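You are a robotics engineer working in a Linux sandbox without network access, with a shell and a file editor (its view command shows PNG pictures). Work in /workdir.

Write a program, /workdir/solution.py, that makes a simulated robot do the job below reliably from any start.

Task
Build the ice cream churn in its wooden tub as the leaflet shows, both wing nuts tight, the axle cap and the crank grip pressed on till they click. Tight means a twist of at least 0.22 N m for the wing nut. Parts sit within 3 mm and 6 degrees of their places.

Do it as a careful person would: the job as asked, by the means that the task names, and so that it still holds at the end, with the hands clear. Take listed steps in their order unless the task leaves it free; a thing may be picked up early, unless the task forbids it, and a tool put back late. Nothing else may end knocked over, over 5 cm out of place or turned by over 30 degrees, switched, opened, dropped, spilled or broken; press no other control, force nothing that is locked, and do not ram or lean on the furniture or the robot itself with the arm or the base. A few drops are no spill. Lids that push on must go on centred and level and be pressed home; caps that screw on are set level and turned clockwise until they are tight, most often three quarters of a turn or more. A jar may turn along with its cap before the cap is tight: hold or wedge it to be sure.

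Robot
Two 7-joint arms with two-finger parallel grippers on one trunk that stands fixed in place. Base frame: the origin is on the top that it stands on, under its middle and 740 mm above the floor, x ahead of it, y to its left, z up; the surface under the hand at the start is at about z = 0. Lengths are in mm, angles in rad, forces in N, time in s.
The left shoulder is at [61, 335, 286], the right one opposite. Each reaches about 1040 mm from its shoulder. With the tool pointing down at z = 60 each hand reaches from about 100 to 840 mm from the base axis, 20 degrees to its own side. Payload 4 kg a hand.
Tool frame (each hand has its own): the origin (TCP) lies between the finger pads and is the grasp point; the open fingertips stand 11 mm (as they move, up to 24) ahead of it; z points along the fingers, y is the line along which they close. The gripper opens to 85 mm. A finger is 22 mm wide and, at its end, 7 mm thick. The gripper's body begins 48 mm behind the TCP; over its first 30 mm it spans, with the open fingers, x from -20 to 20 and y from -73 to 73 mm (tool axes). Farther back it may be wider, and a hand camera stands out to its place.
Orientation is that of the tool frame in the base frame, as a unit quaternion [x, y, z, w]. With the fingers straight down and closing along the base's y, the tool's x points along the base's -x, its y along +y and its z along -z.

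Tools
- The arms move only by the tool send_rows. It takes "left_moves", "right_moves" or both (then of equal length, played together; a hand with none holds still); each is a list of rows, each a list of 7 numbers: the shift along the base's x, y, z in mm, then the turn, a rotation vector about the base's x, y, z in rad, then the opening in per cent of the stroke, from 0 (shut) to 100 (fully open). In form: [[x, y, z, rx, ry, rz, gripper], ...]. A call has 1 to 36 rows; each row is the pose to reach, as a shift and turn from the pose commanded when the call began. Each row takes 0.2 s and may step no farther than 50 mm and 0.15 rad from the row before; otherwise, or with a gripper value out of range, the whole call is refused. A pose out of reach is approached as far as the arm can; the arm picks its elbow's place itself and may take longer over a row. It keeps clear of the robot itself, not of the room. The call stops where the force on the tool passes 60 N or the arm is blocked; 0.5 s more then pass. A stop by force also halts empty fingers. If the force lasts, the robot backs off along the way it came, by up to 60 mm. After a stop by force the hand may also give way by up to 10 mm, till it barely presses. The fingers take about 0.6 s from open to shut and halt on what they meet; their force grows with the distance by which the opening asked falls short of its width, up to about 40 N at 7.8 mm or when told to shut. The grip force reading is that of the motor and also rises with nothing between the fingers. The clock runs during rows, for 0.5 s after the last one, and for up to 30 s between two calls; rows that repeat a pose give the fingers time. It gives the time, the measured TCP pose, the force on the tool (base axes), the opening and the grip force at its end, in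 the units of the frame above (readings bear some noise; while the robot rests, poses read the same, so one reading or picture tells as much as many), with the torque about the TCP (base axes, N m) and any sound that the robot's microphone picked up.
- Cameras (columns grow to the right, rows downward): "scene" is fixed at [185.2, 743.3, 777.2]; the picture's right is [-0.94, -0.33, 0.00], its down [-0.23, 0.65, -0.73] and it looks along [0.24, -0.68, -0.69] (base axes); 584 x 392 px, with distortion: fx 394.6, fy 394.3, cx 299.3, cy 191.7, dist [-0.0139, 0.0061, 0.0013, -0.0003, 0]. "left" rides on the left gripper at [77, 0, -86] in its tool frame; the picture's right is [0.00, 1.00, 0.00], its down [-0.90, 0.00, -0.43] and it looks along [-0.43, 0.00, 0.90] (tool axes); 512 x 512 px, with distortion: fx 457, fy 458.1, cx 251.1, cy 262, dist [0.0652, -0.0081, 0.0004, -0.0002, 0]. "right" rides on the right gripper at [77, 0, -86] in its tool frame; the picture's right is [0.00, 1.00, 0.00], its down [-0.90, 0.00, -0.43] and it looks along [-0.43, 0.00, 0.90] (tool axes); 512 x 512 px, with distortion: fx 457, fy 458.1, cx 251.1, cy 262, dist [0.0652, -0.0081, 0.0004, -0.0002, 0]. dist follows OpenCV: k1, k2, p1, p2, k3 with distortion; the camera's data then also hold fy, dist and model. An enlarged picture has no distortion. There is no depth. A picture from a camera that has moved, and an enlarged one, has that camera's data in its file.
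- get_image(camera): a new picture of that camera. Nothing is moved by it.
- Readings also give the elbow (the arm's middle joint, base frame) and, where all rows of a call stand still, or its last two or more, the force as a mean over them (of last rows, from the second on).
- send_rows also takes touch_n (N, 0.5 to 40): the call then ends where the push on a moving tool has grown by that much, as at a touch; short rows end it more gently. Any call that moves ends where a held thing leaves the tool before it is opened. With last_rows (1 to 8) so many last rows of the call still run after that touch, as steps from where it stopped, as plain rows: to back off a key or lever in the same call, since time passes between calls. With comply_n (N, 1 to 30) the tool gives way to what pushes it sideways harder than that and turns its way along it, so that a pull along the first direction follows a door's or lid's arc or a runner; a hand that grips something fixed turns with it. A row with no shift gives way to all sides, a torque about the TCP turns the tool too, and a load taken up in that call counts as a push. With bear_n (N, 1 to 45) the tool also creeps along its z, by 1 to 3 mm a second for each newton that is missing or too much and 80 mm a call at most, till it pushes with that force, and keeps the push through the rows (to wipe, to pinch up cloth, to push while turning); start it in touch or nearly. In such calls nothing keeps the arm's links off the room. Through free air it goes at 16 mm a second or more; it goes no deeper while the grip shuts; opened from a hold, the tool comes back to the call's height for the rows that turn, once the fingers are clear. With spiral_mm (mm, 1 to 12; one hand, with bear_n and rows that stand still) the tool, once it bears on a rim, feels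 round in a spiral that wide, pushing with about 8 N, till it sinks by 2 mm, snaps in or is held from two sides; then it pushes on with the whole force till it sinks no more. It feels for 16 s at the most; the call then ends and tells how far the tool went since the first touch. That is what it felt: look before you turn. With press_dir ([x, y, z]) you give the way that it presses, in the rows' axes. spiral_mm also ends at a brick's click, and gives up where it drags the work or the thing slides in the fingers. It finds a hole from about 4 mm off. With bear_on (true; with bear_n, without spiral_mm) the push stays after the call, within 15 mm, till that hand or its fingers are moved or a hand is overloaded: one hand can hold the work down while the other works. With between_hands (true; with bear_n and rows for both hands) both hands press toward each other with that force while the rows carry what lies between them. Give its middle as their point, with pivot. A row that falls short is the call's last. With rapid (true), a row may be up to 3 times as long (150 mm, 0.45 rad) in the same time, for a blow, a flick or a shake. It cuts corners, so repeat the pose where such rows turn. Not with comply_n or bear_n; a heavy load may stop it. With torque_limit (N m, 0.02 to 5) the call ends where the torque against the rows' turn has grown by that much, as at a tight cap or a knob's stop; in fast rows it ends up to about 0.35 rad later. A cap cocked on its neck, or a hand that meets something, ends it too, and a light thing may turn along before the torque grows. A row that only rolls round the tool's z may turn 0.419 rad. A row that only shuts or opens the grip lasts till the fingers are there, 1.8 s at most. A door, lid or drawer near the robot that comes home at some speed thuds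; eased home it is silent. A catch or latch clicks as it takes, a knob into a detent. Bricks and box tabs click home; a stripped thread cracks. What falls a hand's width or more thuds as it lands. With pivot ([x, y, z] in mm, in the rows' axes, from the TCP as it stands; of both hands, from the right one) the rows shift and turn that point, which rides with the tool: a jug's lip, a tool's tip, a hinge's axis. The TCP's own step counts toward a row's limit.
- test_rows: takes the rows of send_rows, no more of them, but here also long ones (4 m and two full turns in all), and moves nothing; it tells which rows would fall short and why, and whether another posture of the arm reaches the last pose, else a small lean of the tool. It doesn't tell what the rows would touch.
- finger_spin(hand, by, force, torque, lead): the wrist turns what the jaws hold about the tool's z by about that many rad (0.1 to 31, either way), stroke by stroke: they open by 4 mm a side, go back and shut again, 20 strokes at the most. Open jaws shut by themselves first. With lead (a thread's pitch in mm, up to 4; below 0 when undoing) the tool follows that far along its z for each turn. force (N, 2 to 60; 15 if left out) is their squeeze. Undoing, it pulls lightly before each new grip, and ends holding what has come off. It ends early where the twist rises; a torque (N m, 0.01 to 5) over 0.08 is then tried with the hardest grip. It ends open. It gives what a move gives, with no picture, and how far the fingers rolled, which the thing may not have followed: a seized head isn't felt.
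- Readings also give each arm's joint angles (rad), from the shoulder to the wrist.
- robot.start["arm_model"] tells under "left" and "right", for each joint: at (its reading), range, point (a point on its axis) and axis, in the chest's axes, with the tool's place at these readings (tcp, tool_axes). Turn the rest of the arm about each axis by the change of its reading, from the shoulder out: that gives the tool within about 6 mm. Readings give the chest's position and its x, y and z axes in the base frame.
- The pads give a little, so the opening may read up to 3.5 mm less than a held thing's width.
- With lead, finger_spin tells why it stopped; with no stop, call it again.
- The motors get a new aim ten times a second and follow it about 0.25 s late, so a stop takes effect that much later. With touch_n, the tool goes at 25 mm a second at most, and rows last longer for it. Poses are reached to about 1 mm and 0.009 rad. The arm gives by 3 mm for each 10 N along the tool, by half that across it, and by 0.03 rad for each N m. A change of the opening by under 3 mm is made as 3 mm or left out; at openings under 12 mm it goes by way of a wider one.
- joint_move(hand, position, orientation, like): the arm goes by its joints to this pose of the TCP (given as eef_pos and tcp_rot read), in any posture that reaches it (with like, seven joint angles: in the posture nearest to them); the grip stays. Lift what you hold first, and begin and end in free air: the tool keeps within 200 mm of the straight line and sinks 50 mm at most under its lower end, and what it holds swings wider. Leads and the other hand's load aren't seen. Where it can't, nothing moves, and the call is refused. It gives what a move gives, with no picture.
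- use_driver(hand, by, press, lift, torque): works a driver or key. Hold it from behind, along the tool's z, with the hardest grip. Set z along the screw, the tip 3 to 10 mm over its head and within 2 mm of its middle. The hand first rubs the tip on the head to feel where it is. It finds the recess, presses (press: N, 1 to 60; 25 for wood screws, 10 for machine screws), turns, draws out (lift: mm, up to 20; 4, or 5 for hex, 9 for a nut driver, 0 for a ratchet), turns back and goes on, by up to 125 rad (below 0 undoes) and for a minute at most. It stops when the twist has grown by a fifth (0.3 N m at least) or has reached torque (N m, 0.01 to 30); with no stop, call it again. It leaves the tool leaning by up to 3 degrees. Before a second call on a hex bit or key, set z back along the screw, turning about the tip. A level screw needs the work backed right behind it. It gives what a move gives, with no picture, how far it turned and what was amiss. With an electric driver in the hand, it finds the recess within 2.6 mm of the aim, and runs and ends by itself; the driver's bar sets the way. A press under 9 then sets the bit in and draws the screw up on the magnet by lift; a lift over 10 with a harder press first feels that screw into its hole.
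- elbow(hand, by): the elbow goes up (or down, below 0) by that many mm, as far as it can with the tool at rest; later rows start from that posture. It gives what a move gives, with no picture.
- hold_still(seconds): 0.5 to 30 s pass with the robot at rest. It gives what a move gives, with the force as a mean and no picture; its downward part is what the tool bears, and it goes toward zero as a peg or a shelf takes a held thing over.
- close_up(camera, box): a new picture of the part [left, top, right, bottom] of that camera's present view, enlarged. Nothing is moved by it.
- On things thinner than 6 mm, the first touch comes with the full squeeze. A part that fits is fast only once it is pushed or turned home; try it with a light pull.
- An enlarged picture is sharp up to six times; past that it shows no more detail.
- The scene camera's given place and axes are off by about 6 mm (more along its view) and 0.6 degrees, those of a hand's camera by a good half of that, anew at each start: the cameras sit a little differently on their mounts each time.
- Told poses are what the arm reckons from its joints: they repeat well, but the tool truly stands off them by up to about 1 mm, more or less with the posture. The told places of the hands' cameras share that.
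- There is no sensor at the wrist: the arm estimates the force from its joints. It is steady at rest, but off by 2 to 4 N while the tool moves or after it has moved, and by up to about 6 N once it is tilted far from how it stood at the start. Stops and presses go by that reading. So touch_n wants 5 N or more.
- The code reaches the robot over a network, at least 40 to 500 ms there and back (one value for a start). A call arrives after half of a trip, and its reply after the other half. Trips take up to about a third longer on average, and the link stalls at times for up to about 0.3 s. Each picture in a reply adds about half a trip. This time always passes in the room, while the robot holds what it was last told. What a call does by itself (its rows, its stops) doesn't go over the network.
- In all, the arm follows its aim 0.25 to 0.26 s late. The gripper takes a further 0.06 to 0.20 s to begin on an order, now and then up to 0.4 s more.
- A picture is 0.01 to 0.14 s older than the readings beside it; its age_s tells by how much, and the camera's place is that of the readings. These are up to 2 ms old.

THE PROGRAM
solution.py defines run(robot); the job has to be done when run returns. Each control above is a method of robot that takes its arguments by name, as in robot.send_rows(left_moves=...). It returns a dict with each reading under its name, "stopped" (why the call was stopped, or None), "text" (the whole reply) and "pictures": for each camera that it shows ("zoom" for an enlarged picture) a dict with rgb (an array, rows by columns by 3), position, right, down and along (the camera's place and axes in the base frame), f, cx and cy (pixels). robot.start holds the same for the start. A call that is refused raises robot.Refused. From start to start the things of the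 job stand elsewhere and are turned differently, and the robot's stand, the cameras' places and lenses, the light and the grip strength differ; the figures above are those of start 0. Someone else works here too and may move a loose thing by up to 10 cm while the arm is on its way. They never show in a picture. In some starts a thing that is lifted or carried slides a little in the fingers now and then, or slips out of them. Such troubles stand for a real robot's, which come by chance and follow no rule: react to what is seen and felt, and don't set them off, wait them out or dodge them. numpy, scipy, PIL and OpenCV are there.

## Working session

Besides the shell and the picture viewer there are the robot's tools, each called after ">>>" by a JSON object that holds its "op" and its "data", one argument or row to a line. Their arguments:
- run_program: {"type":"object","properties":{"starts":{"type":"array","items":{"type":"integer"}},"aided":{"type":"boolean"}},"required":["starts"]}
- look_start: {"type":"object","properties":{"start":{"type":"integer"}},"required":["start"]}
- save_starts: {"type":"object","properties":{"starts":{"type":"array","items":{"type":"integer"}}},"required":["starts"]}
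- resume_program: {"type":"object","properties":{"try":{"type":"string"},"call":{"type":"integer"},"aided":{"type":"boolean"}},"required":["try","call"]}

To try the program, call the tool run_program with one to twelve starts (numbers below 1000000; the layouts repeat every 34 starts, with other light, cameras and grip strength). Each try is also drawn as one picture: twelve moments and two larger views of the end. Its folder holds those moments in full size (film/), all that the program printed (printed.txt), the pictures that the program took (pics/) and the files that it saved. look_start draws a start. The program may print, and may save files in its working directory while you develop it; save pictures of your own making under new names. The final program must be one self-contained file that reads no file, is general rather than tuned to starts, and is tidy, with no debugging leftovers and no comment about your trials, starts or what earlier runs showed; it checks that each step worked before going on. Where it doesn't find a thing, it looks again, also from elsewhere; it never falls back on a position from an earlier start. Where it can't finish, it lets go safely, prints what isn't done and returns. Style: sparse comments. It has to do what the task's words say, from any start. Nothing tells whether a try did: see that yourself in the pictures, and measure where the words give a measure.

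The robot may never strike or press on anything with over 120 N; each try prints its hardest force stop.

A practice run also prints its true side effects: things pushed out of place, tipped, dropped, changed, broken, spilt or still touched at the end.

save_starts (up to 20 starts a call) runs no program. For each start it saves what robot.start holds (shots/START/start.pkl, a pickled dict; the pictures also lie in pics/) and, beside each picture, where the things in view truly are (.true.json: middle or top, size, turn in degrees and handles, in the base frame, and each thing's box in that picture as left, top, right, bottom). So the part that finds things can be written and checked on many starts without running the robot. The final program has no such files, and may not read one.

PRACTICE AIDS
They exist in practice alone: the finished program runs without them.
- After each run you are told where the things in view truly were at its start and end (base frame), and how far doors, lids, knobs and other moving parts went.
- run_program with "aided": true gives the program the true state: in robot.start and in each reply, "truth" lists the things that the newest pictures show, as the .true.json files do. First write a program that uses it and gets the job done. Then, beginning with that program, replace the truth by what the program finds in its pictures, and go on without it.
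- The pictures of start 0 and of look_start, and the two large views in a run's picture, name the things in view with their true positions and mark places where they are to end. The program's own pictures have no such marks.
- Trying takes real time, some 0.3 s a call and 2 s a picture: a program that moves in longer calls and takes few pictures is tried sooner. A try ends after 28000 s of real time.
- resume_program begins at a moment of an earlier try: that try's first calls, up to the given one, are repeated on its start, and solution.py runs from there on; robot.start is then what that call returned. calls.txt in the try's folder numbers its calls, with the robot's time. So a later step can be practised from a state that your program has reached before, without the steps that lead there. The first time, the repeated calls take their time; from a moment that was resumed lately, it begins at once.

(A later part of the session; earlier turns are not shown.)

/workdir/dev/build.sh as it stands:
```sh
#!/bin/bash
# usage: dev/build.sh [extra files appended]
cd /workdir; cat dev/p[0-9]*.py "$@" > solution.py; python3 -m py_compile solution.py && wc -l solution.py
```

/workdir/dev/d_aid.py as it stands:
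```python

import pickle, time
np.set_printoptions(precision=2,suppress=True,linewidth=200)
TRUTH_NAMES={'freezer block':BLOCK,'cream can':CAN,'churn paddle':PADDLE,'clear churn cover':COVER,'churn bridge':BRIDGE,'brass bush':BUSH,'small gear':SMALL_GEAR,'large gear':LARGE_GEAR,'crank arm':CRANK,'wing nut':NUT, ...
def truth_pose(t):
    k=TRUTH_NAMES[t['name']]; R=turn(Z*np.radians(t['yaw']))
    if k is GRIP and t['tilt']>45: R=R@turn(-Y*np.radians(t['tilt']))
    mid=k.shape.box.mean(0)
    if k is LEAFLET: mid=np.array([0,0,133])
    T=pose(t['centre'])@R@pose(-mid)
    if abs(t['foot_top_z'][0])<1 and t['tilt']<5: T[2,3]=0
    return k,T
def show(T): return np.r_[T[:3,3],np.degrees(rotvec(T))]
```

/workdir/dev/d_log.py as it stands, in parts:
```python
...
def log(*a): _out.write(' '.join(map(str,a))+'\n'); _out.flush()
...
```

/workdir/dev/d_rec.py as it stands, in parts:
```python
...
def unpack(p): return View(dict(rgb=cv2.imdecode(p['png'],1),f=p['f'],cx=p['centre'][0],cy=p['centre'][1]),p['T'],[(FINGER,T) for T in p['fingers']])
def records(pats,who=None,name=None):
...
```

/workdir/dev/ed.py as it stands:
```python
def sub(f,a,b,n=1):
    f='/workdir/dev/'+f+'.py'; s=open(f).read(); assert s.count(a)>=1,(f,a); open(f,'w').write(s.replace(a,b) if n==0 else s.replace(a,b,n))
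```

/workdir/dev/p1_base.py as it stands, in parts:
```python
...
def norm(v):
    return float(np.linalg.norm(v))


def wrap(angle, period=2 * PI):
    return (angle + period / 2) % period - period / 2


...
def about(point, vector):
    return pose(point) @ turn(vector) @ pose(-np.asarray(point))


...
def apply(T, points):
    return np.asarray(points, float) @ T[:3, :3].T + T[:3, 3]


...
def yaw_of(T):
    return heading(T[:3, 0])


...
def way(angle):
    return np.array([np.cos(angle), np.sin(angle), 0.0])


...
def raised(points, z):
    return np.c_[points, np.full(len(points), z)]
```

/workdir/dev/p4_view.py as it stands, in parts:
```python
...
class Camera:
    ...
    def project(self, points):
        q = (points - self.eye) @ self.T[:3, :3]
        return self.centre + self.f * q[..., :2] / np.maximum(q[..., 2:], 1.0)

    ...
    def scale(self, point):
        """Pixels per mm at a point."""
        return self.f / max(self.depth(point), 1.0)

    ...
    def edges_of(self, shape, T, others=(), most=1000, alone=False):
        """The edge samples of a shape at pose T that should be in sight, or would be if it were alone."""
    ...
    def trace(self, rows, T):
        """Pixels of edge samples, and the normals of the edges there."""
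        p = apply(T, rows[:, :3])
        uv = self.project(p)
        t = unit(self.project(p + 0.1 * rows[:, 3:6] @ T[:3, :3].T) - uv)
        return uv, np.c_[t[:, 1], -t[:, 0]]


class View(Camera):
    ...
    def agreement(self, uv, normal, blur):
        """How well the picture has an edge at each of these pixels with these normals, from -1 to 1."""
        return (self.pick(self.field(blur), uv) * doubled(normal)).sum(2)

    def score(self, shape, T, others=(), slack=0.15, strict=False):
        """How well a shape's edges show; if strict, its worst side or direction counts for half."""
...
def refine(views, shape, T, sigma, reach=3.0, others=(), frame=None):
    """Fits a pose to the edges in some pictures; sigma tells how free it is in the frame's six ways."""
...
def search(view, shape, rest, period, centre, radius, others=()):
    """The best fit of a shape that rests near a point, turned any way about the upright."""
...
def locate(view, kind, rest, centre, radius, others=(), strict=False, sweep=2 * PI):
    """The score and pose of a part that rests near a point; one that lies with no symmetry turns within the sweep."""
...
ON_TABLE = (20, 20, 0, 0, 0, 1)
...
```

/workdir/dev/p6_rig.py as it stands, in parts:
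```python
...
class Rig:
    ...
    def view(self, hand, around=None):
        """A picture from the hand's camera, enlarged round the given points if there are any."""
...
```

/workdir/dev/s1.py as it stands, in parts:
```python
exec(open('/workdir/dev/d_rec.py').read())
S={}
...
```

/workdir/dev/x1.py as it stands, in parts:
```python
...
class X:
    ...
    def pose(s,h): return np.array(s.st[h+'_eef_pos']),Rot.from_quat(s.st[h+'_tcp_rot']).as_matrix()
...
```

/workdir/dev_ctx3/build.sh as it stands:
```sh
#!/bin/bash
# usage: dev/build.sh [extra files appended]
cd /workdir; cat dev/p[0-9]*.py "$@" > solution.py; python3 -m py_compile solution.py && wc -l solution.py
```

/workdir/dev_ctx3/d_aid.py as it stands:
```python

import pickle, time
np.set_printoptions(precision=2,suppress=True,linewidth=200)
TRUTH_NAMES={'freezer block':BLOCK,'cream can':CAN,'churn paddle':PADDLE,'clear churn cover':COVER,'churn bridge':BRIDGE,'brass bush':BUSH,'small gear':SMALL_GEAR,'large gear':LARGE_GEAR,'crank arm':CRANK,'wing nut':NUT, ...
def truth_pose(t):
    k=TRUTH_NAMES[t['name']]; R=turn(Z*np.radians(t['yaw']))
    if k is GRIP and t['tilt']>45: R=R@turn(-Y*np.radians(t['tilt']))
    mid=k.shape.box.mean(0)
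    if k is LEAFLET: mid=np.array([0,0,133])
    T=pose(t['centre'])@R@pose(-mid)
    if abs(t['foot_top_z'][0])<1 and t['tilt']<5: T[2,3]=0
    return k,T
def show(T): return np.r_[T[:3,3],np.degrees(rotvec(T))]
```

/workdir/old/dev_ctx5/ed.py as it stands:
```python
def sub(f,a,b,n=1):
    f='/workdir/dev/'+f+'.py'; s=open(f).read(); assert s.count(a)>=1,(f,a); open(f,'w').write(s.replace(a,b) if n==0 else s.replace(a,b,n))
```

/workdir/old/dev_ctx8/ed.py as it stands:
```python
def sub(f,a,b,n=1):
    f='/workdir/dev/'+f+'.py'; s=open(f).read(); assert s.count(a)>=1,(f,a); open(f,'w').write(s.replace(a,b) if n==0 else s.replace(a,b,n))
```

View /tmp/m.png

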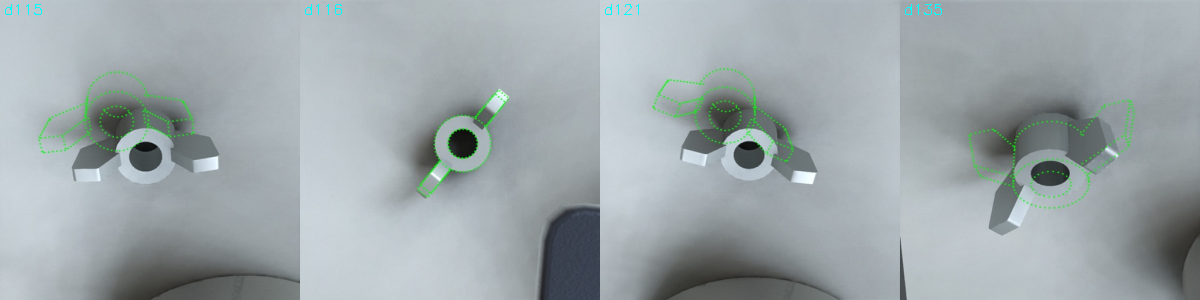

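```bash
cd /workdir; sed -n 1,300p dev/p4_view.py
```

```text
# ---------------------------------------------------------------- pictures

class Camera:
    """What a pinhole camera at pose T can see past the things that block it."""

    def __init__(self, T, f, centre, size, blockers):
        self.T, self.f, self.centre, self.size, self.blockers = T, f, np.array(centre), np.array(size), blockers

    @property
    def eye(self):
        return self.T[:3, 3]

    def depth(self, points):
        return (points - self.eye) @ self.T[:3, 2]

    def project(self, points):
        q = (points - self.eye) @ self.T[:3, :3]
        return self.centre + self.f * q[..., :2] / np.maximum(q[..., 2:], 1.0)

    def inside(self, uv, margin=6):
        return ((uv > margin) & (uv < self.size - 1 - margin)).all(-1)

    def on_plane(self, uv, z):
        uv = np.asarray(uv, float)
        ray = np.concatenate([(uv - self.centre) / self.f, np.ones_like(uv[..., :1])], -1) @ self.T[:3, :3].T
        return self.eye + ray * ((z - self.eye[2]) / np.minimum(ray[..., 2:], -0.02))

    def scale(self, point):
        """Pixels per mm at a point."""
        return self.f / max(self.depth(point), 1.0)

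    def sees(self, points, others=()):
        seen = self.inside(self.project(points))
        for shape, T in [*self.blockers, *others]:
            back = inv(T)
            seen[seen] = ~shape.hides(apply(back, points[seen]), apply(back, self.eye))
        return seen

    def edges_of(self, shape, T, others=(), most=1000, alone=False):
        """The edge samples of a shape at pose T that should be in sight, or would be if it were alone."""
        rows = shape.samples(apply(inv(T), self.eye))
        rows = rows[::len(rows) // most + 1]
        p = apply(T, rows[:, :3])
        across = np.linalg.norm(np.cross(rows[:, 3:6] @ T[:3, :3].T, unit(p - self.eye)), axis=1)
        seen = ~shape.hides(rows[:, :3], apply(inv(T), self.eye)) if alone else self.sees(p, [(shape, T), *others])
        return rows[seen & (across > 0.3)]

    def trace(self, rows, T):
        """Pixels of edge samples, and the normals of the edges there."""
        p = apply(T, rows[:, :3])
        uv = self.project(p)
        t = unit(self.project(p + 0.1 * rows[:, 3:6] @ T[:3, :3].T) - uv)
        return uv, np.c_[t[:, 1], -t[:, 0]]


class View(Camera):
    """A picture without distortion, and the camera that took it."""

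    def __init__(self, picture, T, blockers):
        self.rgb = picture["rgb"]
        super().__init__(T, picture["f"], (picture["cx"], picture["cy"]), self.rgb.shape[1::-1], blockers)
        if "dist" in picture:
            lens, plain = (np.array([[self.f, 0, self.centre[0]], [0, fy, self.centre[1]], [0, 0, 1]])
                           for fy in (picture["fy"], self.f))
            dist = np.array(picture["dist"], float)
            maps = cv2.initUndistortRectifyMap(lens, dist, None, plain, self.rgb.shape[1::-1], cv2.CV_32FC1)
            self.rgb = cv2.remap(self.rgb, *maps, cv2.INTER_CUBIC, borderMode=cv2.BORDER_REPLICATE)
        self.log = cv2.GaussianBlur(np.log(self.rgb.astype(np.float32) + 20), (0, 0), 0.8)
        gx, gy = (cv2.Sobel(self.log, cv2.CV_32F, *d, scale=1 / 8) for d in ((1, 0), (0, 1)))
        a, b, c = (gx * gx).sum(2), (gy * gy).sum(2), (gx * gy).sum(2)
        self.energy = a + b
        self.faint = float(np.clip(3 * np.sqrt(np.percentile(self.energy, 35)), 0.012, 0.04))
        self.fields = {0: np.dstack([a - b, 2 * c]) / (self.energy + self.faint ** 2)[..., None]}

    def tones(self):
        """How much brighter, redder, bluer, busier and shinier than the bare table each pixel is."""
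        r, g, b = self.log.transpose(2, 0, 1)
        tones = np.dstack([(r + g + b) / 3, r - g, b - g])
        small = cv2.resize(tones, (48, 48), interpolation=cv2.INTER_AREA)
        usual = np.median(small[:36].reshape(-1, 3), 0)
        table = np.clip(median_filter(small, (17, 17, 1)), usual - (0.35, 0.06, 0.06), usual + (0.35, 0.06, 0.06))
        bright, red, blue = np.float32(tones - cv2.resize(cv2.blur(table, (5, 5)), r.shape[::-1])).transpose(2, 0, 1)
        busy = cv2.GaussianBlur(self.energy / (self.energy + 0.04 ** 2), (0, 0), 1.5)
        bright = np.clip(bright, -0.95, 0.35)
        return dict(bright=bright, red=red, blue=blue, busy=busy, shiny=np.maximum(-bright, 2.4 * bright))

    def as_seen_by(self, other, image, z):
        """An image that goes with this picture, brought to another that was taken from about the same place."""
        pixels = np.dstack(np.meshgrid(*map(np.arange, other.size)))
        return self.pick(image, self.project(other.on_plane(pixels, z)))

    def changes(self, earlier):
        """How surely each pixel shows something else than in an earlier picture, from 0 to 1."""
        old, new, near = earlier.as_seen_by(self, earlier.log, 120), self.log, np.ones((3, 3))
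        old += np.median(new - old, (0, 1))
        beyond = [np.maximum(a - cv2.dilate(b, near), cv2.erode(b, near) - a) for a, b in ((old, new), (new, old))]
        size = (np.maximum(np.maximum(*beyond), 0) ** 2).sum(2)
        return size / (size + 0.15 ** 2)

    def heed(self, mask):
        """From now on, only edges within this mask count."""
        self.fields = {0: self.fields[0] * cv2.dilate(mask, np.ones((7, 7)))[..., None]}

    def discount(self, things):
        """From now on, the edges of these things count for nothing else."""
        mask = np.ones(self.energy.shape, np.float32)
        for thing in things:
            for point in apply(thing.T, self.edges_of(thing.shape, thing.T)[:, :3]):
                cv2.circle(mask, self.project(point).astype(int).tolist(), int(2.5 * self.scale(point)) + 1, 0, -1)
        self.fields = {0: self.fields[0] * mask[..., None]}

    def pick(self, image, uv):
        uv = uv.astype(np.float32)
        return cv2.remap(image, uv[..., 0], uv[..., 1], cv2.INTER_LINEAR, borderMode=cv2.BORDER_REPLICATE)

    def find_edges(self, uv, normal, reach):
        """Offset to the clearest edge near each pixel along its normal, and that edge's strength."""
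        s = np.arange(-np.ceil(reach) - 2, np.ceil(reach) + 2.1, 0.5)
        line = uv[:, None] + normal[:, None] * s[:, None]
        side = np.c_[-normal[:, 1], normal[:, 0]][:, None]
        colour = sum(self.pick(self.log, line + k * side) for k in (-1.5, 0, 1.5)) / 3
        slope = np.linalg.norm(colour[:, 4:] - colour[:, :-4], axis=2) / 2
        s = s[3:-3]
        before, here, after = slope[:, :-2], slope[:, 1:-1], slope[:, 2:]
        merit = np.sqrt(here) * np.exp(-0.5 * (s / (0.7 * reach)) ** 2) * ((here >= before) & (here > after))
        k = merit.argmax(1)
        i = np.arange(len(k))
        bend = np.minimum(before[i, k] - 2 * here[i, k] + after[i, k], -1e-9)
        offset = s[k] + np.clip(0.25 * (before[i, k] - after[i, k]) / bend, -0.5, 0.5)
        return offset, here[i, k] * (merit[i, k] > 0)

    def measure(self, rows, T, reach):
        """For each edge sample: its place, the shift that moves it across its edge, its miss and its weight."""
        p = apply(T, rows[:, :3])
        uv, normal = self.trace(rows, T)
        scale = self.scale(p.mean(0))
        offset, strength = self.find_edges(uv, normal, max(reach * scale, 1.5))
        slope = np.stack([((self.project(p + 0.01 * e) - uv) * normal).sum(1) / 0.01 for e in np.eye(3)], 1)
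        weight = strength ** 2 / (strength ** 2 + self.faint ** 2) * self.inside(uv)
        return p, slope / scale, offset / scale, weight

    def field(self, blur):
        """Edge direction at each pixel (as the doubled angle), faint edges counting less."""
        blur = max(0.5, round(2 * blur) / 2)
        if blur not in self.fields:
            self.fields[blur] = cv2.GaussianBlur(self.fields[0], (0, 0), blur)
        return self.fields[blur]

    def agreement(self, uv, normal, blur):
        """How well the picture has an edge at each of these pixels with these normals, from -1 to 1."""
        return (self.pick(self.field(blur), uv) * doubled(normal)).sum(2)

    def score(self, shape, T, others=(), slack=0.15, strict=False):
        """How well a shape's edges show; if strict, its worst side or direction counts for half."""
        rows = self.edges_of(shape, T, others)
        if len(rows) < 12:
            return 0.0
        uv, normal = self.trace(rows, T)
        agrees = self.agreement(uv[None], normal, slack * self.scale(T[:3, 3]))[0]
        if not strict:
            return float(agrees.mean())
        ways, slant = circle(1)[:48:6].T, doubled(normal)
        rarity = 1 / ((np.maximum(slant @ slant.T, 0) ** 2).mean(1) + 0.05)
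        groups = np.c_[((uv - uv.mean(0)) @ ways > 0) * rarity[:, None], np.maximum(slant @ ways, 0) + 0.02]
        return float(agrees.mean() + (agrees @ groups / (groups.sum(0) + 1e-9)).min()) / 2


def doubled(normal):
    return np.c_[normal[:, 0] ** 2 - normal[:, 1] ** 2, 2 * normal[:, 0] * normal[:, 1]]


def twist_columns(frame, points, slope):
    """How the misses change with a small shift and turn in the given frame."""
    local = slope @ frame[:3, :3]
    return np.c_[local, np.cross(apply(inv(frame), points), local)]


def robust_step(A, miss, weight, sigma, state, reach):
    """A least-squares step that ignores outliers and is drawn toward a zero state."""
    step, prior = np.zeros(len(sigma)), 1 / np.maximum(sigma, 1e-7) ** 2
    for width in (2, 1, 0.5, 0.35):
        w = weight / (1 + ((miss - A @ step) / (width * reach)) ** 2) ** 2
        step = np.linalg.solve(A.T @ (A * w[:, None]) + np.diag(prior), A.T @ (w * miss) - prior * state)
    return step


def refine(views, shape, T, sigma, reach=3.0, others=(), frame=None):
    """Fits a pose to the edges in some pictures; sigma tells how free it is in the frame's six ways."""
    frame = pose(T[:3, 3]) if frame is None else frame
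    state, fitted, edges = np.zeros(6), T, None
    for k, span in enumerate(np.geomspace(reach, max(0.6, 1.2 / views[0].scale(T[:3, 3])), 6)):
        edges = edges if k % 3 else [view.edges_of(shape, fitted, others) for view in views]
        found = [view.measure(rows, fitted, span) for view, rows in zip(views, edges) if len(rows) >= 12]
        if not found:
            return T
        p, slope, miss, weight = map(np.concatenate, zip(*found))
        weight *= EDGE_TRUST * len(found) / len(p)
        state += robust_step(twist_columns(frame, p, slope), miss, weight, np.array(sigma, float), state, span)
        fitted = frame @ nudge(state) @ inv(frame) @ T
    return fitted


def fit_hold(view, shape, T, frame):
    """The score and pose of a held part, which may have slid or swung about the line of the pinch in this frame."""
    def merit(fitted):
        change = inv(T) @ fitted
        doubt = 0.008 * norm(apply(change, shape.middle) - shape.middle) + 0.4 * norm(rotvec(change))
        return view.score(shape, fitted, strict=True) - min(doubt, 0.09) + 0.02 * (fitted is kept)

    slips = itertools.product((0, -4, 4), range(0, 25, 4), (0, -0.12, 0.12, -0.25, 0.25, -0.45, 0.45, -0.7, 0.7))
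    poses = [frame @ nudge((x, 0, z, 0, tilt, 0)) @ inv(frame) @ T for x, z, tilt in slips]
    poses.sort(key=lambda P: -view.score(shape, P, slack=1.2, strict=True))
    kept = refine([view], shape, T, IN_HAND, 2.5, frame=frame)
    best = max([kept] + [refine([view], shape, P, 3 * IN_HAND, 3.0, frame=frame) for P in [T, *poses[:5]]], key=merit)
    return view.score(shape, best), best


def pad_offset(views, tools):
    """Roughly how far a camera sits from its told place, going by the open fingers in its pictures."""
    offsets, scores = np.mgrid[-11:12, -11:12, -15:16:3].reshape(3, -1).T, 0
    for view, tool in zip(views, tools):
        uv = view.project(apply(tool, PADS.edges[:, :3]) - (offsets @ view.T[:3, :3].T)[:, None])
        scores += view.agreement(uv, view.trace(PADS.edges, tool)[1], 2.0).mean(1)
    return offsets[scores.argmax()]


def calibrate(views, tools, T, others):
    """The error of a camera's mount, and the tub's pose, from several pictures of the tub and the open fingers."""
    count, told, frame = len(views), [view.T for view in views], pose(T[:3, 3])
    sigma = np.r_[ON_TABLE, [5] * 3, [0.007] * 3, [0.1] * 3 * count]
    state = np.r_[np.zeros(6), pad_offset(views, tools), np.zeros(3 + 3 * count)]
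    views[1].T = told[1] @ nudge(state[6:12])
    T = search(views[1], TUB.shape, turn(Z * (yaw_of(T) - 0.1)), 0.2, T[:3, 3], 18, others)[1]
    for span in (9, 7, 5, 4, 3, 2, 1.5, 1, 0.8, 0.8):
        tub, blocks = frame @ nudge(state[:6]) @ inv(frame) @ T, []
        for k, (view, tool) in enumerate(zip(views, tools)):
            view.T = pose(state[12:].reshape(-1, 3)[k]) @ told[k] @ nudge(state[6:12])
            for rows, at, afar in ((view.edges_of(TUB.shape, tub, others), tub, 1), (PADS.edges, tool, 0)):
                p, slope, miss, weight = view.measure(rows, at, span if afar else min(span / 2, 1.2))
                jitter = np.kron(np.eye(count)[k], -slope)
                columns = np.c_[afar * twist_columns(frame, p, slope), -twist_columns(view.T, p, slope), afar * jitter]
                blocks.append((columns, miss, weight * 10 * EDGE_TRUST / len(p)))
        state += robust_step(*map(np.concatenate, zip(*blocks)), sigma, state, span)
    return nudge(state[6:12]), frame @ nudge(state[:6]) @ inv(frame) @ T


def best_shift(view, shape, T, radius, step, others=()):
    """Slides a pose over the table to where the picture's edges agree best with it."""
    rows = view.edges_of(shape, T, others, most=170)
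    if len(rows) < 15:
        return -1.0, T
    span = np.arange(-radius, radius + step / 2, step)
    shifts = raised([p for p in itertools.product(span, span) if norm(p) < radius + step / 2], 0)
    uv = view.project(apply(T, rows[:, :3]) + shifts[:, None])
    scores = view.agreement(uv, view.trace(rows, T)[1], 0.5 * step * view.scale(T[:3, 3])).mean(1)
    return scores.max() * len(rows) / (len(rows) + 10), pose(shifts[scores.argmax()]) @ T


def search(view, shape, rest, period, centre, radius, others=()):
    """The best fit of a shape that rests near a point, turned any way about the upright."""
    middle = apply(rest, shape.middle) * (1, 1, 0)
    extent = np.linalg.norm((apply(rest, shape.sparse) - middle)[:, :2], axis=1).max()
    finest = max(0.8, 1.3 / view.scale(centre))
    step = max(radius / 5, finest)
    yaws = np.linspace(0, period, int(period * extent / step / 2) + 1, endpoint=False)
    poses = [flat(*centre[:2], yaw) @ pose(-middle) @ rest for yaw in yaws]
    found = [best_shift(view, shape, T, radius, step) for T in poses]
    while step > 1.5 * finest:
        radius, step = step, max(step / 2.5, finest)
        yaws = np.array([0, -2, 2][:3 if period else 1]) * step / extent
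        poses = [T for _, T in sorted(found, key=lambda f: -f[0])[:4]]
        poses = [about(apply(T, shape.middle), Z * yaw) @ T for T in poses for yaw in yaws]
        found = [best_shift(view, shape, T, radius, step) for T in poses]
    poses = [T for _, T in sorted(found, key=lambda f: -f[0])[:2]]
    poses = [refine([view], shape, T, (20, 20, 0, 0, 0, bool(period)), 2 * step, others) for T in poses]
    return max(((view.score(shape, T, others), T) for T in poses), key=lambda f: f[0])


def pinpoint(view, shape, T, point, yaws, others):
    """The score and pose of a small feature that lies within a few mm of where it is expected."""
    poses = [about(point, Z * yaw) @ T for yaw in yaws]
    T = max((best_shift(view, shape, T, 4.0, 0.3, others) for T in poses), key=lambda found: found[0])[1]
    T = refine([view], shape, T, (1, 1, 0, 0, 0, 0.05 * (len(yaws) > 1)), 0.6, others, pose(point))
    return view.score(shape, T, others), T


def patches(view, kind, tones, free, most):
    """The pixels where the picture has a patch of these tones and of this kind's size."""
    misses = [(view.tones[name] - tone) / spread for name, (tone, spread) in {**GREY, **tones}.items()]
    like = np.exp(-0.5 * np.square(misses).sum(0)) * free
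    width, height = kind.blob
    sigma = 0.3 * width * view.scale(view.on_plane(np.array(like.shape) / 2, height))
    shrink = max(1, int(sigma / 2.5))
    like = cv2.resize(like, None, fx=1 / shrink, fy=1 / shrink, interpolation=cv2.INTER_AREA)
    inner, outer = (cv2.GaussianBlur(like, (0, 0), k * sigma / shrink) for k in (1, 2.2))
    if width < 35:
        r = int(3 * sigma / shrink) + 1
        outer = (outer + cv2.dilate(inner, cv2.circle(np.zeros((2 * r + 1,) * 2, np.uint8), (r, r), r, 1))) / 2
```

```bash
cd /workdir; sed -n 300,429p dev/p4_view.py; sed -n 282,296p dev/p9_job.py; cat dev/d_rec.py; grep -n "locate(\|search(" dev/p*.py | cut -c1-150
```

```text
        outer = (outer + cv2.dilate(inner, cv2.circle(np.zeros((2 * r + 1,) * 2, np.uint8), (r, r), r, 1))) / 2
    response = inner - outer
    j, i = np.nonzero((response == cv2.dilate(response, np.ones((7, 7)))) & (response > 0.03))
    order = np.argsort(-response[j, i])[:most]
    return (np.c_[i, j][order] + 0.5) * shrink - 0.5


def uncovered(view, scenery, balls):
    """The pixels that show neither the fingers nor any of these things and balls."""
    free = np.ones(view.rgb.shape[:2], np.uint8)
    for ball in balls[view.depth(balls[:, :3]) > 2 * balls[:, 3]]:
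        u, v = view.project(ball[:3])
        cv2.circle(free, (int(u), int(v)), int(0.85 * ball[3] * view.scale(ball[:3])), 0, -1)
    for shape, T in [*view.blockers, *scenery]:
        points = apply(T, shape.sparse)
        if view.depth(points).min() > 5:
            hull = cv2.convexHull(np.clip(view.project(points), -5000, 5000).astype(np.int32))
            cv2.fillConvexPoly(free, hull, 0)
    return cv2.erode(free, np.ones((5, 5), np.uint8))


def locate(view, kind, rest, centre, radius, others=(), strict=False, sweep=2 * PI):
    """The score and pose of a part that rests near a point; one that lies with no symmetry turns within the sweep."""
    upright = abs(rest[2, 2]) > 0.99
    span = kind.period if upright and kind.period < 2 * PI else sweep
    T = search(view, kind.shape, turn(-Z * span / 2) @ rest, span, centre, radius, others)[1]
    guises = kind.guises if upright and span == kind.period else []
    guises = [refine([view], kind.shape, T @ guise, ON_TABLE, 2.0, others) for guise in guises]
    score, T = max(((view.score(kind.shape, T, others, strict=strict), T) for T in [T, *guises]), key=lambda f: f[0])
    return score * min(1.0, 1.25 * view.sees(apply(T, kind.shape.sparse), others).mean()), T


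def marked_places(views, masks, centre, reach, size, others):
    """The points near a centre that the masks of several pictures mark most as holding a thing of this size."""
    grid = np.mgrid[-reach:reach + 1:8, -reach:reach + 1:8, 4:230:8].transpose(1, 2, 3, 0) + centre * (1, 1, 0)
    marks = [view.pick(mask, view.project(grid.reshape(len(grid), -1, 3))) for view, mask in zip(views, masks)]
    marks = np.reshape(marks, (-1, *grid.shape[:3]))
    marked, votes = marks.max(0) > 0.5, np.zeros(grid.shape[:3])
    for view, mark in zip(views, marks):
        votes[marked] += (2 * mark[marked] - 1) * view.sees(grid[marked], others)
    votes = gaussian_filter(np.maximum(votes, 0) ** 2, size / 20, mode="constant")
    least = 0.25 * votes.max()
    for _ in range(3):
        if votes.max() > least:
            yield (best := grid.reshape(-1, 3)[votes.argmax()])
            votes[np.linalg.norm((grid - best)[..., :2], axis=3) < size + 20] = 0


def sightings(view, kind, centre):
    """Poses near a point, turned in any way, that match the edges of one picture; the best come first."""
    shape, sight, found = kind.shape, unit(centre - view.eye), []
    step = shape.extent / 14
    span = np.arange(-8, 9) * step * view.scale(centre) * (1 + 6 / shape.extent)
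    shifts = np.array([p for p in itertools.product(span, span) if norm(p) <= span[-1]])
    facings = [f for f in directions(300) if heading(f) % (2 * PI) < kind.period]
    for facing in facings or [turn(Y * a)[:3, 2] for a in np.linspace(0.01, 3.13, 24)]:
        T = pose(centre) @ turn(swing(facing, sight)) @ pose(-shape.middle)
        rows = view.edges_of(shape, T, alone=True)
        few, best = rows[::len(rows) // 100 + 1], (0.0, None, None)
        for P in (about(centre, sight * roll) @ T for roll in np.arange(0, 2 * PI, 0.12) if len(rows)):
            uv, normal = view.trace(few, P)
            scores = view.agreement(uv + shifts[:, None], normal, 0.6 * (span[1] - span[0])).mean(1) * len(rows) ** 0.5
            best = max(best, (scores.max(), P, shifts[scores.argmax()]), key=lambda f: f[0])
        if best[0] > 0:
            found.append((best[0], pose(view.T[:3, :2] @ best[2] / view.scale(centre)) @ best[1]))
    return [T for _, T in sorted(found, key=lambda f: -f[0])]


def evidence(views, shape, T, others, slack=0.3):
    """The sum of the agreement of a shape's edges with several pictures, and the count of those edges."""
    traces = [(view, *view.trace(rows, T)) for view in views if len(rows := view.edges_of(shape, T, others))]
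    agrees = [view.agreement(uv[None], normal, slack * view.scale(T[:3, 3]))[0] for view, uv, normal in traces]
    return sum(a.sum() for a in agrees), sum(map(len, agrees))


def is_supported(shape, T, others):
    """Whether a shape rests on the table or on one of these things."""
    points = apply(T, shape.skin[::len(shape.skin) // 500 + 1])
    gaps = (thing.tree.query(apply(inv(at), points), distance_upper_bound=7)[0].min() for thing, at in others)
    return shape.bottom(T) > -7 and (shape.bottom(T) < 4 or any(gap < 7 for gap in gaps))


def righted_block(views, T, others):
    """A block looks much the same end for end; its lettering and its cap tell which end is its top."""
    def likeness(P):
        total, count = evidence(views, BLOCK.shape.near(130 * Z, 8.5), P, others, 0.6)
        points = apply(P, np.mgrid[-18:19:2, -11.3:12:22.6, 84:108:1.5].reshape(3, -1).T)
        seen = [(v, v.sees(points, [(BLOCK.shape, P), *others])) for v in views]
        busy = np.concatenate([v.pick(v.tones["busy"], v.project(points)[None])[0, mask] for v, mask in seen])
        return (total - 0.35 * count) / 100 + (abs(P[2, 2]) < 0.9) * busy.sum() / (len(busy) + 20)

    return max((T, T @ about(62 * Z, X * PI)), key=likeness)


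def fit_anyhow(views, kind, centre, guesses, others):
    """Poses of a part that may lie in any way near a point, each with its rank and its score."""
    shape = kind.shape

    def rank(T, slack=0.3):
        total, count = evidence(views, shape, T, others, slack)
        return total / (count + 20) ** 0.5

    def fitted(T):
        for reach in (2 + shape.extent / 15, 2.0):
            T = refine(views, shape, T, (20, 20, 20, 0.3, 0.3, 0.3), reach, others, pose(apply(T, shape.middle)))
        return T

    poses = sorted(guesses, key=lambda T: -rank(T, 1.5))[:4]
    for view in views:
        poses.append(locate(view, kind, shift(z=centre[2] - shape.middle[2]), centre, 12 + shape.extent / 3, others)[1])
        for T in sightings(view, kind, centre)[:6]:
            slides = np.outer(np.linspace(-1, 1, 21), unit(apply(T, shape.middle) - view.eye)) * (20 + shape.extent / 4)
            edges = [(v, rows) for v in views if len(rows := v.edges_of(shape, T, most=150, alone=True))]
            scores = sum(v.agreement(v.project(apply(T, rows[:, :3]) + slides[:, None]), v.trace(rows, T)[1],
                                     shape.extent / 20 * v.scale(centre)).mean(1) for v, rows in edges)
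            poses.append(pose(slides[np.argmax(scores)]) @ T)
    poses = list(map(fitted, poses))
    if kind is BLOCK:
        poses = [fitted(righted_block(views, T, others)) for T in poses]
    poses += [fitted(max(poses, key=rank) @ guise) for guise in kind.guises]
    lying = [refine(views, shape, shape.settled(T), ON_TABLE, 3.0, others) for T in poses if abs(shape.bottom(T)) < 8]
    trusts = [(1.0 if is_supported(shape, T, others) else 0.6, T) for T in poses] + [(1.1, T) for T in lying]
    scores = [evidence(views, shape, T, others) for _, T in trusts]
    return [(trust * total / (count + 20) ** 0.5, min(trust, 1) * total / (count + 20), T)
            for (trust, T), (total, count) in zip(trusts, scores)]


EDGE_TRUST = 300.0
ON_TABLE = (20, 20, 0, 0, 0, 1)
IN_HAND = np.array([0.3, 0.3, 1.0, 0.01, 0.02, 0.03])
                    self.line_up(step, spin)
                return
            except Trouble as trouble:
                if not (tries_left and rig.held):
                    raise
                report(trouble)
                rig.lift_clear(rig.hand)
                self.scout.measure_tub()

    def measure(self, part, yaws=(0,)):
        """The score of a part close before the hand, whose pose is brought up to date."""
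        view, others = self.rig.view(self.rig.hand, part.surroundings(6)), self.rig.scenery(part)
        T = max((part.T @ turn(Z * yaw) for yaw in yaws), key=lambda T: view.score(part.shape, T, others, slack=1.0))
        part.T = refine([view], part.shape, T, (1.5, 1.5, 1, 0.02, 0.02, 0.1), 3.0, others)
        return view.score(part.shape, part.T, others)
import os; os.chdir('/workdir'); exec(open('dev/d_data.py').read())
KINDS={k.name.replace(' ',''):k for k in TRUTH_NAMES.values()}
def unpack(p): return View(dict(rgb=cv2.imdecode(p['png'],1),f=p['f'],cx=p['centre'][0],cy=p['centre'][1]),p['T'],[(FINGER,T) for T in p['fingers']])
def records(pats,who=None,name=None):
    for pat in pats:
      for f in sorted(glob.glob(f'runs/{pat}*/dbg*.jpg')):
        b=os.path.basename(f)[7:-4]; w,n=b.rsplit('_',1)
        if (who and w not in who) or (name and n not in name): continue
        r=pickle.load(open(f[:f.rindex('dbg')+6]+'.pkl','rb')); r['f']=f[5:f.rindex('dbg')+6]; k=r['kind']=KINDS[r['name']]
        c=[np.array(t['centre'])-apply(r['F'],k.shape.box.mean(0)) for t in r['truth'] or [] if TRUTH_NAMES.get(t['name']) is k]
        r['err']=min(c,key=norm) if c else np.full(3,999.); r['others']=[(KINDS[n].shape,T) for n,T in r['others']]
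        yield r
dev/p4_view.py:235:    T = search(views[1], TUB.shape, turn(Z * (yaw_of(T) - 0.1)), 0.2, T[:3, 3], 18, others)[1]
dev/p4_view.py:261:def search(view, shape, rest, period, centre, radius, others=()):
dev/p4_view.py:321:def locate(view, kind, rest, centre, radius, others=(), strict=False, sweep=2 * PI):
dev/p4_view.py:325:    T = search(view, kind.shape, turn(-Z * span / 2) @ rest, span, centre, radius, others)[1]
dev/p4_view.py:409:        poses.append(locate(view, kind, shift(z=centre[2] - shape.middle[2]), centre, 12 + shape.extent / 3, others)[1])
dev/p8_scout.py:56:            found = [locate(view, TUB, np.eye(4), view.on_plane(uv, TUB.blob[1]), 45) for uv in pixels]
dev/p8_scout.py:72:                score, found = search(rig.view(rig.hand), LEAFLET.shape, rest, 0.7, apply(T, (0, 385, 0)), 130)
dev/p8_scout.py:125:                found = search(view, anchor.shape, turn(-Z) @ before, 2, anchor.middle, 110, held)[1]
dev/p8_scout.py:140:        found = [locate(view, kind, T, apply(T, kind.shape.middle), radius, others, strict=True) for T in poses]
dev/p8_scout.py:156:                found = [locate(view, kind, T, view.on_plane(uv, z), radius, others) for T, z in zip(rests, heights)]
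dev/p8_scout.py:226:        guesses = [locate(view, kind, T, centre, 12 + extent / 3, others)[1] for view in views[:2] for T in kind.rests]
dev/p8_scout.py:265:        if not any(search() for search in searches[::1 if norm(near - self.tub.T[:3, 3]) > 150 else -1]):
dev/p9_job.py:39:        score, T = locate(first, kind, part.T, part.middle, 12, others, sweep=0.8)
```

```bash
cd /workdir; python3 - <<'EOF'
import glob,re
for f in sorted(glob.glob('runs/0[456]*/log.txt')):
    for l in open(f):
        m=re.search(r'\[(\d+)\] (locate_approach|confirm) (\w+) .* sc=([-\d.]+)>([-\d.]+)',l)
        if m and float(m[4])>float(m[5])+0.06 and float(m[4])>0.25: print(f[5:17],m[1],m[2],m[3],m[4],m[5])
EOF
```

```text
040_start17/ 88 confirm creamcan 0.73 0.49
041_start21/ 17 confirm wingnut 0.43 0.31
041_start21/ 97 confirm creamcan 0.52 0.38
041_start21/ 105 confirm creamcan 0.33 0.26
042_start21/ 18 confirm paddle 0.33 0.23
043_start8/l 97 confirm creamcan 0.60 0.45
044_start5/l 25 confirm crank 0.38 0.31
045_start5/l 42 locate_approach freezerblock 0.94 0.81
061_start148 115 locate_approach wingnut 0.37 0.23
061_start148 121 locate_approach wingnut 0.35 0.19
061_start148 127 locate_approach wingnut 0.34 0.22
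061_start153 75 locate_approach paddle 0.67 0.61
```

```bash
cd /workdir; cat > /tmp/b.py <<'EOF'
exec(open('/workdir/dev/d_rec.py').read())
cv2.setNumThreads(1)
part=int(sys.argv[1])
def make(alpha,ratio,minblur):
    def best_shift(view, shape, T, radius, step, others=()):
        rows = view.edges_of(shape, T, others, most=170)
        if len(rows) < 15: return -1.0, T
        span = np.arange(-radius, radius + step / 2, step)
        shifts = raised([p for p in itertools.product(span, span) if norm(p) < radius + step / 2], 0)
        uv = view.project(apply(T, rows[:, :3]) + shifts[:, None]); n=view.trace(rows, T)[1]; b=0.5 * step * view.scale(T[:3, 3])
        scores = view.agreement(uv, n, b).mean(1)
        if alpha and b>minblur: scores=scores-alpha*view.agreement(uv, n, ratio*b).mean(1)
        return scores.max() * len(rows) / (len(rows) + 10), pose(shifts[scores.argmax()]) @ T
    return best_shift
V={'old':make(0,0,0),'a.7r2.5':make(.7,2.5,0),'a1r2':make(1,2,0),'a1r3':make(1,3,0)}
fails=collections.defaultdict(collections.Counter); N=0; tm=collections.Counter()
for i,r in enumerate(records(['061','049'],who=['locate_approach'])):
    if i%2!=part: continue
    v=unpack(r['views'][0]); k=r['kind']; o=r['others']
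    R=refine([v],k.shape,r['T'],ON_TABLE,2.0,o); G=max((r['F'],R),key=lambda T:v.score(k.shape,T,o)); g=v.score(k.shape,G,o)
    if g<0.7*k.clarity: continue
    rng=np.random.default_rng(i)
    for _ in range(2):
        P=pose(rng.uniform(0,8)*way(rng.uniform(0,7)))@about(apply(G,k.shape.middle),Z*rng.uniform(-.3,.3))@G; N+=1
        for name,f in V.items():
            best_shift=f; t0=time.process_time(); v.fields={0:v.fields[0]}
            s,T=locate(v,k,P,apply(P,k.shape.middle),12,o,sweep=0.8); tm[name]+=time.process_time()-t0
            if v.score(k.shape,T,o)<g-0.08 and (norm(apply(T-G,k.shape.middle))>2 or abs(wrap(yaw_of(inv(G)@T),k.period or 1e-3))>0.15): fails[name][k.name]+=1
print(N); [print(n,sum(fails[n].values()),round(tm[n]),dict(fails[n])) for n in V]
EOF
export OMP_NUM_THREADS=1; (timeout 560 python3 /tmp/b.py 0 > /tmp/b0.txt 2>&1 &); timeout 560 python3 /tmp/b.py 1 > /tmp/b1.txt 2>&1; sleep 8; cat /tmp/b0.txt /tmp/b1.txt
```

```text
258
old 4 25 {'wing nut': 4}
a.7r2.5 2 29 {'wing nut': 2}
a1r2 8 29 {'wing nut': 4, 'paddle': 3, 'freezer block': 1}
a1r3 7 32 {'wing nut': 5, 'paddle': 1, 'freezer block': 1}
256
old 3 26 {'paddle': 2, 'wing nut': 1}
a.7r2.5 3 31 {'paddle': 2, 'wing nut': 1}
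a1r2 7 31 {'paddle': 6, 'wing nut': 1}
a1r3 6 33 {'paddle': 6}
```

```bash
cd /workdir; sed -i "s/^V=.*/V={'old':make(0,0,0),'a.7r2.5':make(.7,2.5,0),'a.5r3':make(.5,3,0),'a.7r4':make(.7,4,0),'a.7r2.5b':make(.7,2.5,5)}/; s/who=\['locate_approach'\]/who=['locate_approach'],name=['wingnut','paddle','cover','largegear','creamcan']/; s/for _ in range(2)/for _ in range(8)/; s/\['061','049'\]/['061','049','045','044','043']/" /tmp/b.py; export OMP_NUM_THREADS=1; (timeout 560 python3 /tmp/b.py 0 > /tmp/b0.txt 2>&1 &); timeout 560 python3 /tmp/b.py 1 > /tmp/b1.txt 2>&1; sleep 15; cat /tmp/b0.txt /tmp/b1.txt
```

```text
488
old 11 69 {'paddle': 8, 'wing nut': 3}
a.7r2.5 14 77 {'paddle': 10, 'wing nut': 4}
a.5r3 12 80 {'paddle': 9, 'wing nut': 3}
a.7r4 13 84 {'paddle': 10, 'wing nut': 3}
a.7r2.5b 12 73 {'paddle': 8, 'wing nut': 4}
```

```bash
cd /workdir; cat /tmp/b0.txt; echo; cat /tmp/b1.txt; pgrep -af b.py
```

```text
496
old 13 87 {'wing nut': 12, 'paddle': 1}
a.7r2.5 17 97 {'wing nut': 10, 'paddle': 7}
a.5r3 14 102 {'wing nut': 10, 'paddle': 4}
a.7r4 20 107 {'wing nut': 12, 'paddle': 8}
a.7r2.5b 11 93 {'wing nut': 10, 'paddle': 1}

488
old 11 69 {'paddle': 8, 'wing nut': 3}
a.7r2.5 14 77 {'paddle': 10, 'wing nut': 4}
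a.5r3 12 80 {'paddle': 9, 'wing nut': 3}
a.7r4 13 84 {'paddle': 10, 'wing nut': 3}
a.7r2.5b 12 73 {'paddle': 8, 'wing nut': 4}
```

```bash
cd /workdir/dev; cat > /tmp/e.py <<'EOF'
from ed import sub
sub('p4_view', '''    guises = kind.guises if upright and span == kind.period else []
    guises = [refine([view], kind.shape, T @ guise, ON_TABLE, 2.0, others) for guise in guises]
    score, T = max(((view.score(kind.shape, T, others, strict=strict), T) for T in [T, *guises]), key=lambda f: f[0])
''', '''    rivals = [T @ guise for guise in kind.guises if upright and span == kind.period]
    rivals += [rest] if norm(apply(rest, kind.shape.middle) - centre) < 1 else []
    rivals = [refine([view], kind.shape, rival, ON_TABLE, 2.0, others) for rival in rivals]
    score, T = max(((view.score(kind.shape, T, others, strict=strict), T) for T in [T, *rivals]), key=lambda f: f[0])
''')
EOF
PYTHONPATH=. python3 /tmp/e.py; cd ..; cat > /tmp/c.py <<'EOF'
exec(open('/workdir/dev/d_rec.py').read())
for r in records(['061'],who=['locate_approach']):
    v=unpack(r['views'][0]); k=r['kind']; o=r['others']
    s,T=locate(v,k,r['T'],apply(r['T'],k.shape.middle),12,o,sweep=0.8); old=v.score(k.shape,r['F'],o)
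    d=norm(apply(T-r['F'],k.shape.middle))
    if d>1.5 or s<0.7*k.clarity: print(r['f'],k.name,round(old/k.clarity,2),round(s/k.clarity,2),round(d,1))
EOF
timeout 500 python3 /tmp/c.py
```

```text
061_start148/dbg063 paddle 0.87 1.33 4.3
061_start148/dbg115 wing nut 0.46 0.9 12.1
061_start148/dbg121 wing nut 0.38 1.02 13.2
061_start148/dbg127 wing nut 0.45 0.92 11.9
061_start148/dbg133 wing nut 0.56 0.57 0.1
061_start148/dbg134 wing nut 0.57 0.57 0.0
061_start148/dbg141 wing nut 0.51 0.51 0.0
061_start148/dbg147 wing nut 0.55 0.56 0.0
061_start148/dbg153 wing nut 0.52 0.52 0.0
061_start148/dbg159 wing nut 0.48 0.49 0.0
061_start148/dbg165 wing nut 0.56 0.56 0.0
061_start148/dbg166 wing nut 0.59 0.59 0.1
061_start148/dbg173 wing nut 0.51 0.51 0.1
061_start148/dbg179 wing nut 0.49 0.5 0.0
061_start148/dbg185 wing nut 0.5 0.5 0.0
061_start153/dbg075 paddle 1.11 1.39 5.1
061_start153/dbg094 bridge 0.99 0.65 0.0
```

```bash
cd /workdir; for s in 151 152 153 154 155 156 157 159; do grep -B3 -E "TROUBLE (Missed|Trouble)" runs/061_start$s/log.txt | cut -c1-150 | sed "s/^/$s /" | grep -v "^... --"; done | head -50
```

```text
151        rel=1.40
151 278 #155 approach r [41.0, 21.0, -67.9, -0.0]  tcp=[254.6 303.4 171.5] F=[-3.3, 1.1, 1.4] w=19.8  
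151    [63] approach creamcan d=[ 0.  -0.1 -0.2  0.  -0.  -0.1] sc=-0.06>-0.06/257 at [277.  264.4  -0.2  -0.   -0.  119.9] 
151 !! TROUBLE Missed the cream can is not where it was ['advance', 'pick', 'pick', 'approach']
152        rel=1.29
152 1001 #588 approach r [2.4, -0.4, -81.3, 0.0]  tcp=[ 102.5 -496.6   70.4] F=[0.0, 0.2, 1.7] w=33.5  
152    [150] approach largegear d=[-0.   0.1 -0.2  0.  -0.   0. ] sc=0.02>0.02/417 at [  93.  -461.6   -0.2   -0.     0.  -164.1] 
152 !! TROUBLE Missed the large gear is not where it was ['advance', 'pick', 'pick', 'approach']
153        rel=1.42
153 1142 #641 approach r [38.8, -22.5, -68.4, -0.0]  tcp=[237.5  -7.2  81.5] F=[-0.4, 0.4, -0.5] w=34.1  
153    [167] approach largegear d=[ 0.  -0.   0.4  0.   0.  -0. ] sc=-0.02>-0.02/495 at [ 237.4   -7.     0.4   -0.     0.  -120.4] 
153 !! TROUBLE Missed the large gear is not where it was ['advance', 'pick', 'pick', 'approach']
154 1387 #685 approach r [0.0, 0.0, 0.0, 0.0]  tcp=[510.7  48.3 396. ] F=[0.5, -1.7, -1.5] w=34.4  
154    [166] locate_approach largegear d=[ 2.4 -2.5 -0.  -0.   0.  -0. ] sc=-0.01>0.71/503 at [ 953.8 -108.4    0.     0.     0.   -78. ] 
154        rel=1.29
154 !! TROUBLE Trouble the large gear needs another grasp ['advance', 'pick', 'pick', 'approach']
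155        rel=1.09
155 618 #300 approach r [-9.7, 44.2, -68.3, 0.0]  tcp=[424.  200.9  69. ] F=[1.2, 0.9, 0.1] w=31.9  
155    [91] approach wingnut d=[-0.  0.  0. -0. -0. -0.] sc=-0.01>-0.01/223 at [424.7 201.7   0.   -0.   -0.  -58.6] 
155 !! TROUBLE Missed the wing nut is not where it was ['advance', 'pick', 'pick', 'approach']
156 439 #236 approach r [0.0, 0.0, 0.0, 0.0]  tcp=[512.6  58.5 392.5] F=[-3.0, -0.2, 0.4] w=20.0  
156    [71] locate_approach creamcan d=[ 4.5 -5.1  0.  -0.  -0.  -0. ] sc=0.39>0.87/241 at [ 827.4 -191.3   -0.     0.    -0.  -120. ] 
156        rel=1.50
156 !! TROUBLE Trouble the cream can needs another grasp ['advance', 'pick', 'pick', 'approach']
156        rel=1.48
156 494 #265 approach r [4.5, -18.6, -67.8, -0.0]  tcp=[492.4 174.7 171.5] F=[-1.8, 0.3, 1.7] w=20.0  
156    [77] approach creamcan d=[ 0.4 -0.1  0.9  0.   0.   0. ] sc=-0.03>-0.04/269 at [449.4 163.5   0.9   0.    0.   15. ] 
156 !! TROUBLE Missed the cream can is not where it was ['advance', 'pick', 'pick', 'approach']
156 1196 #661 approach l [0.0, 0.0, 0.0, 0.0]  tcp=[586.6  62.  397.4] F=[0.6, 0.1, 1.1] w=40.8  
156    [160] locate_approach bush d=[ 2.4 -0.1 -0.  -0.   0.  -0. ] sc=0.19>0.90/184 at [ 782.   -16.3   -0.     0.     0.  -165. ] 
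156        rel=1.20
156 !! TROUBLE Trouble the bush needs another grasp ['advance', 'pick', 'pick', 'approach']
157        rel=1.26
157 956 #506 approach l [0.1, -45.2, -68.0, 0.0]  tcp=[387.7 349.9  77.5] F=[2.3, 0.4, 2.8] w=40.9  
157    [130] approach bush d=[ 0.   0.  -0.2  0.  -0.  -0.1] sc=0.00>-0.00/170 at [388.2 350.   -0.2   0.   -0.  179.9] 
157 !! TROUBLE Missed the bush is not where it was ['advance', 'pick', 'pick', 'approach']
159        rel=1.07
159 633 #363 approach l [4.7, -5.6, -70.1, 0.0]  tcp=[471.6 -47.7  69.1] F=[1.5, 1.1, 2.4] w=31.7  
159    [101] approach wingnut d=[ 0.1  0.2 -0.2 -0.   0.   0.3] sc=0.09>0.17/234 at [466.4 -39.   -0.2   0.   -0.  106.3] 
159 !! TROUBLE Missed the wing nut is not where it was ['advance', 'pick', 'pick', 'approach']
```

```bash
cd /workdir; dev/build.sh; python3 /tmp/lint.py; cp solution.py /tmp/plain_062.py; dev/build.sh dev/d_aid.py dev/d_log.py
```

```text
2533 solution.py
2714 solution.py
```

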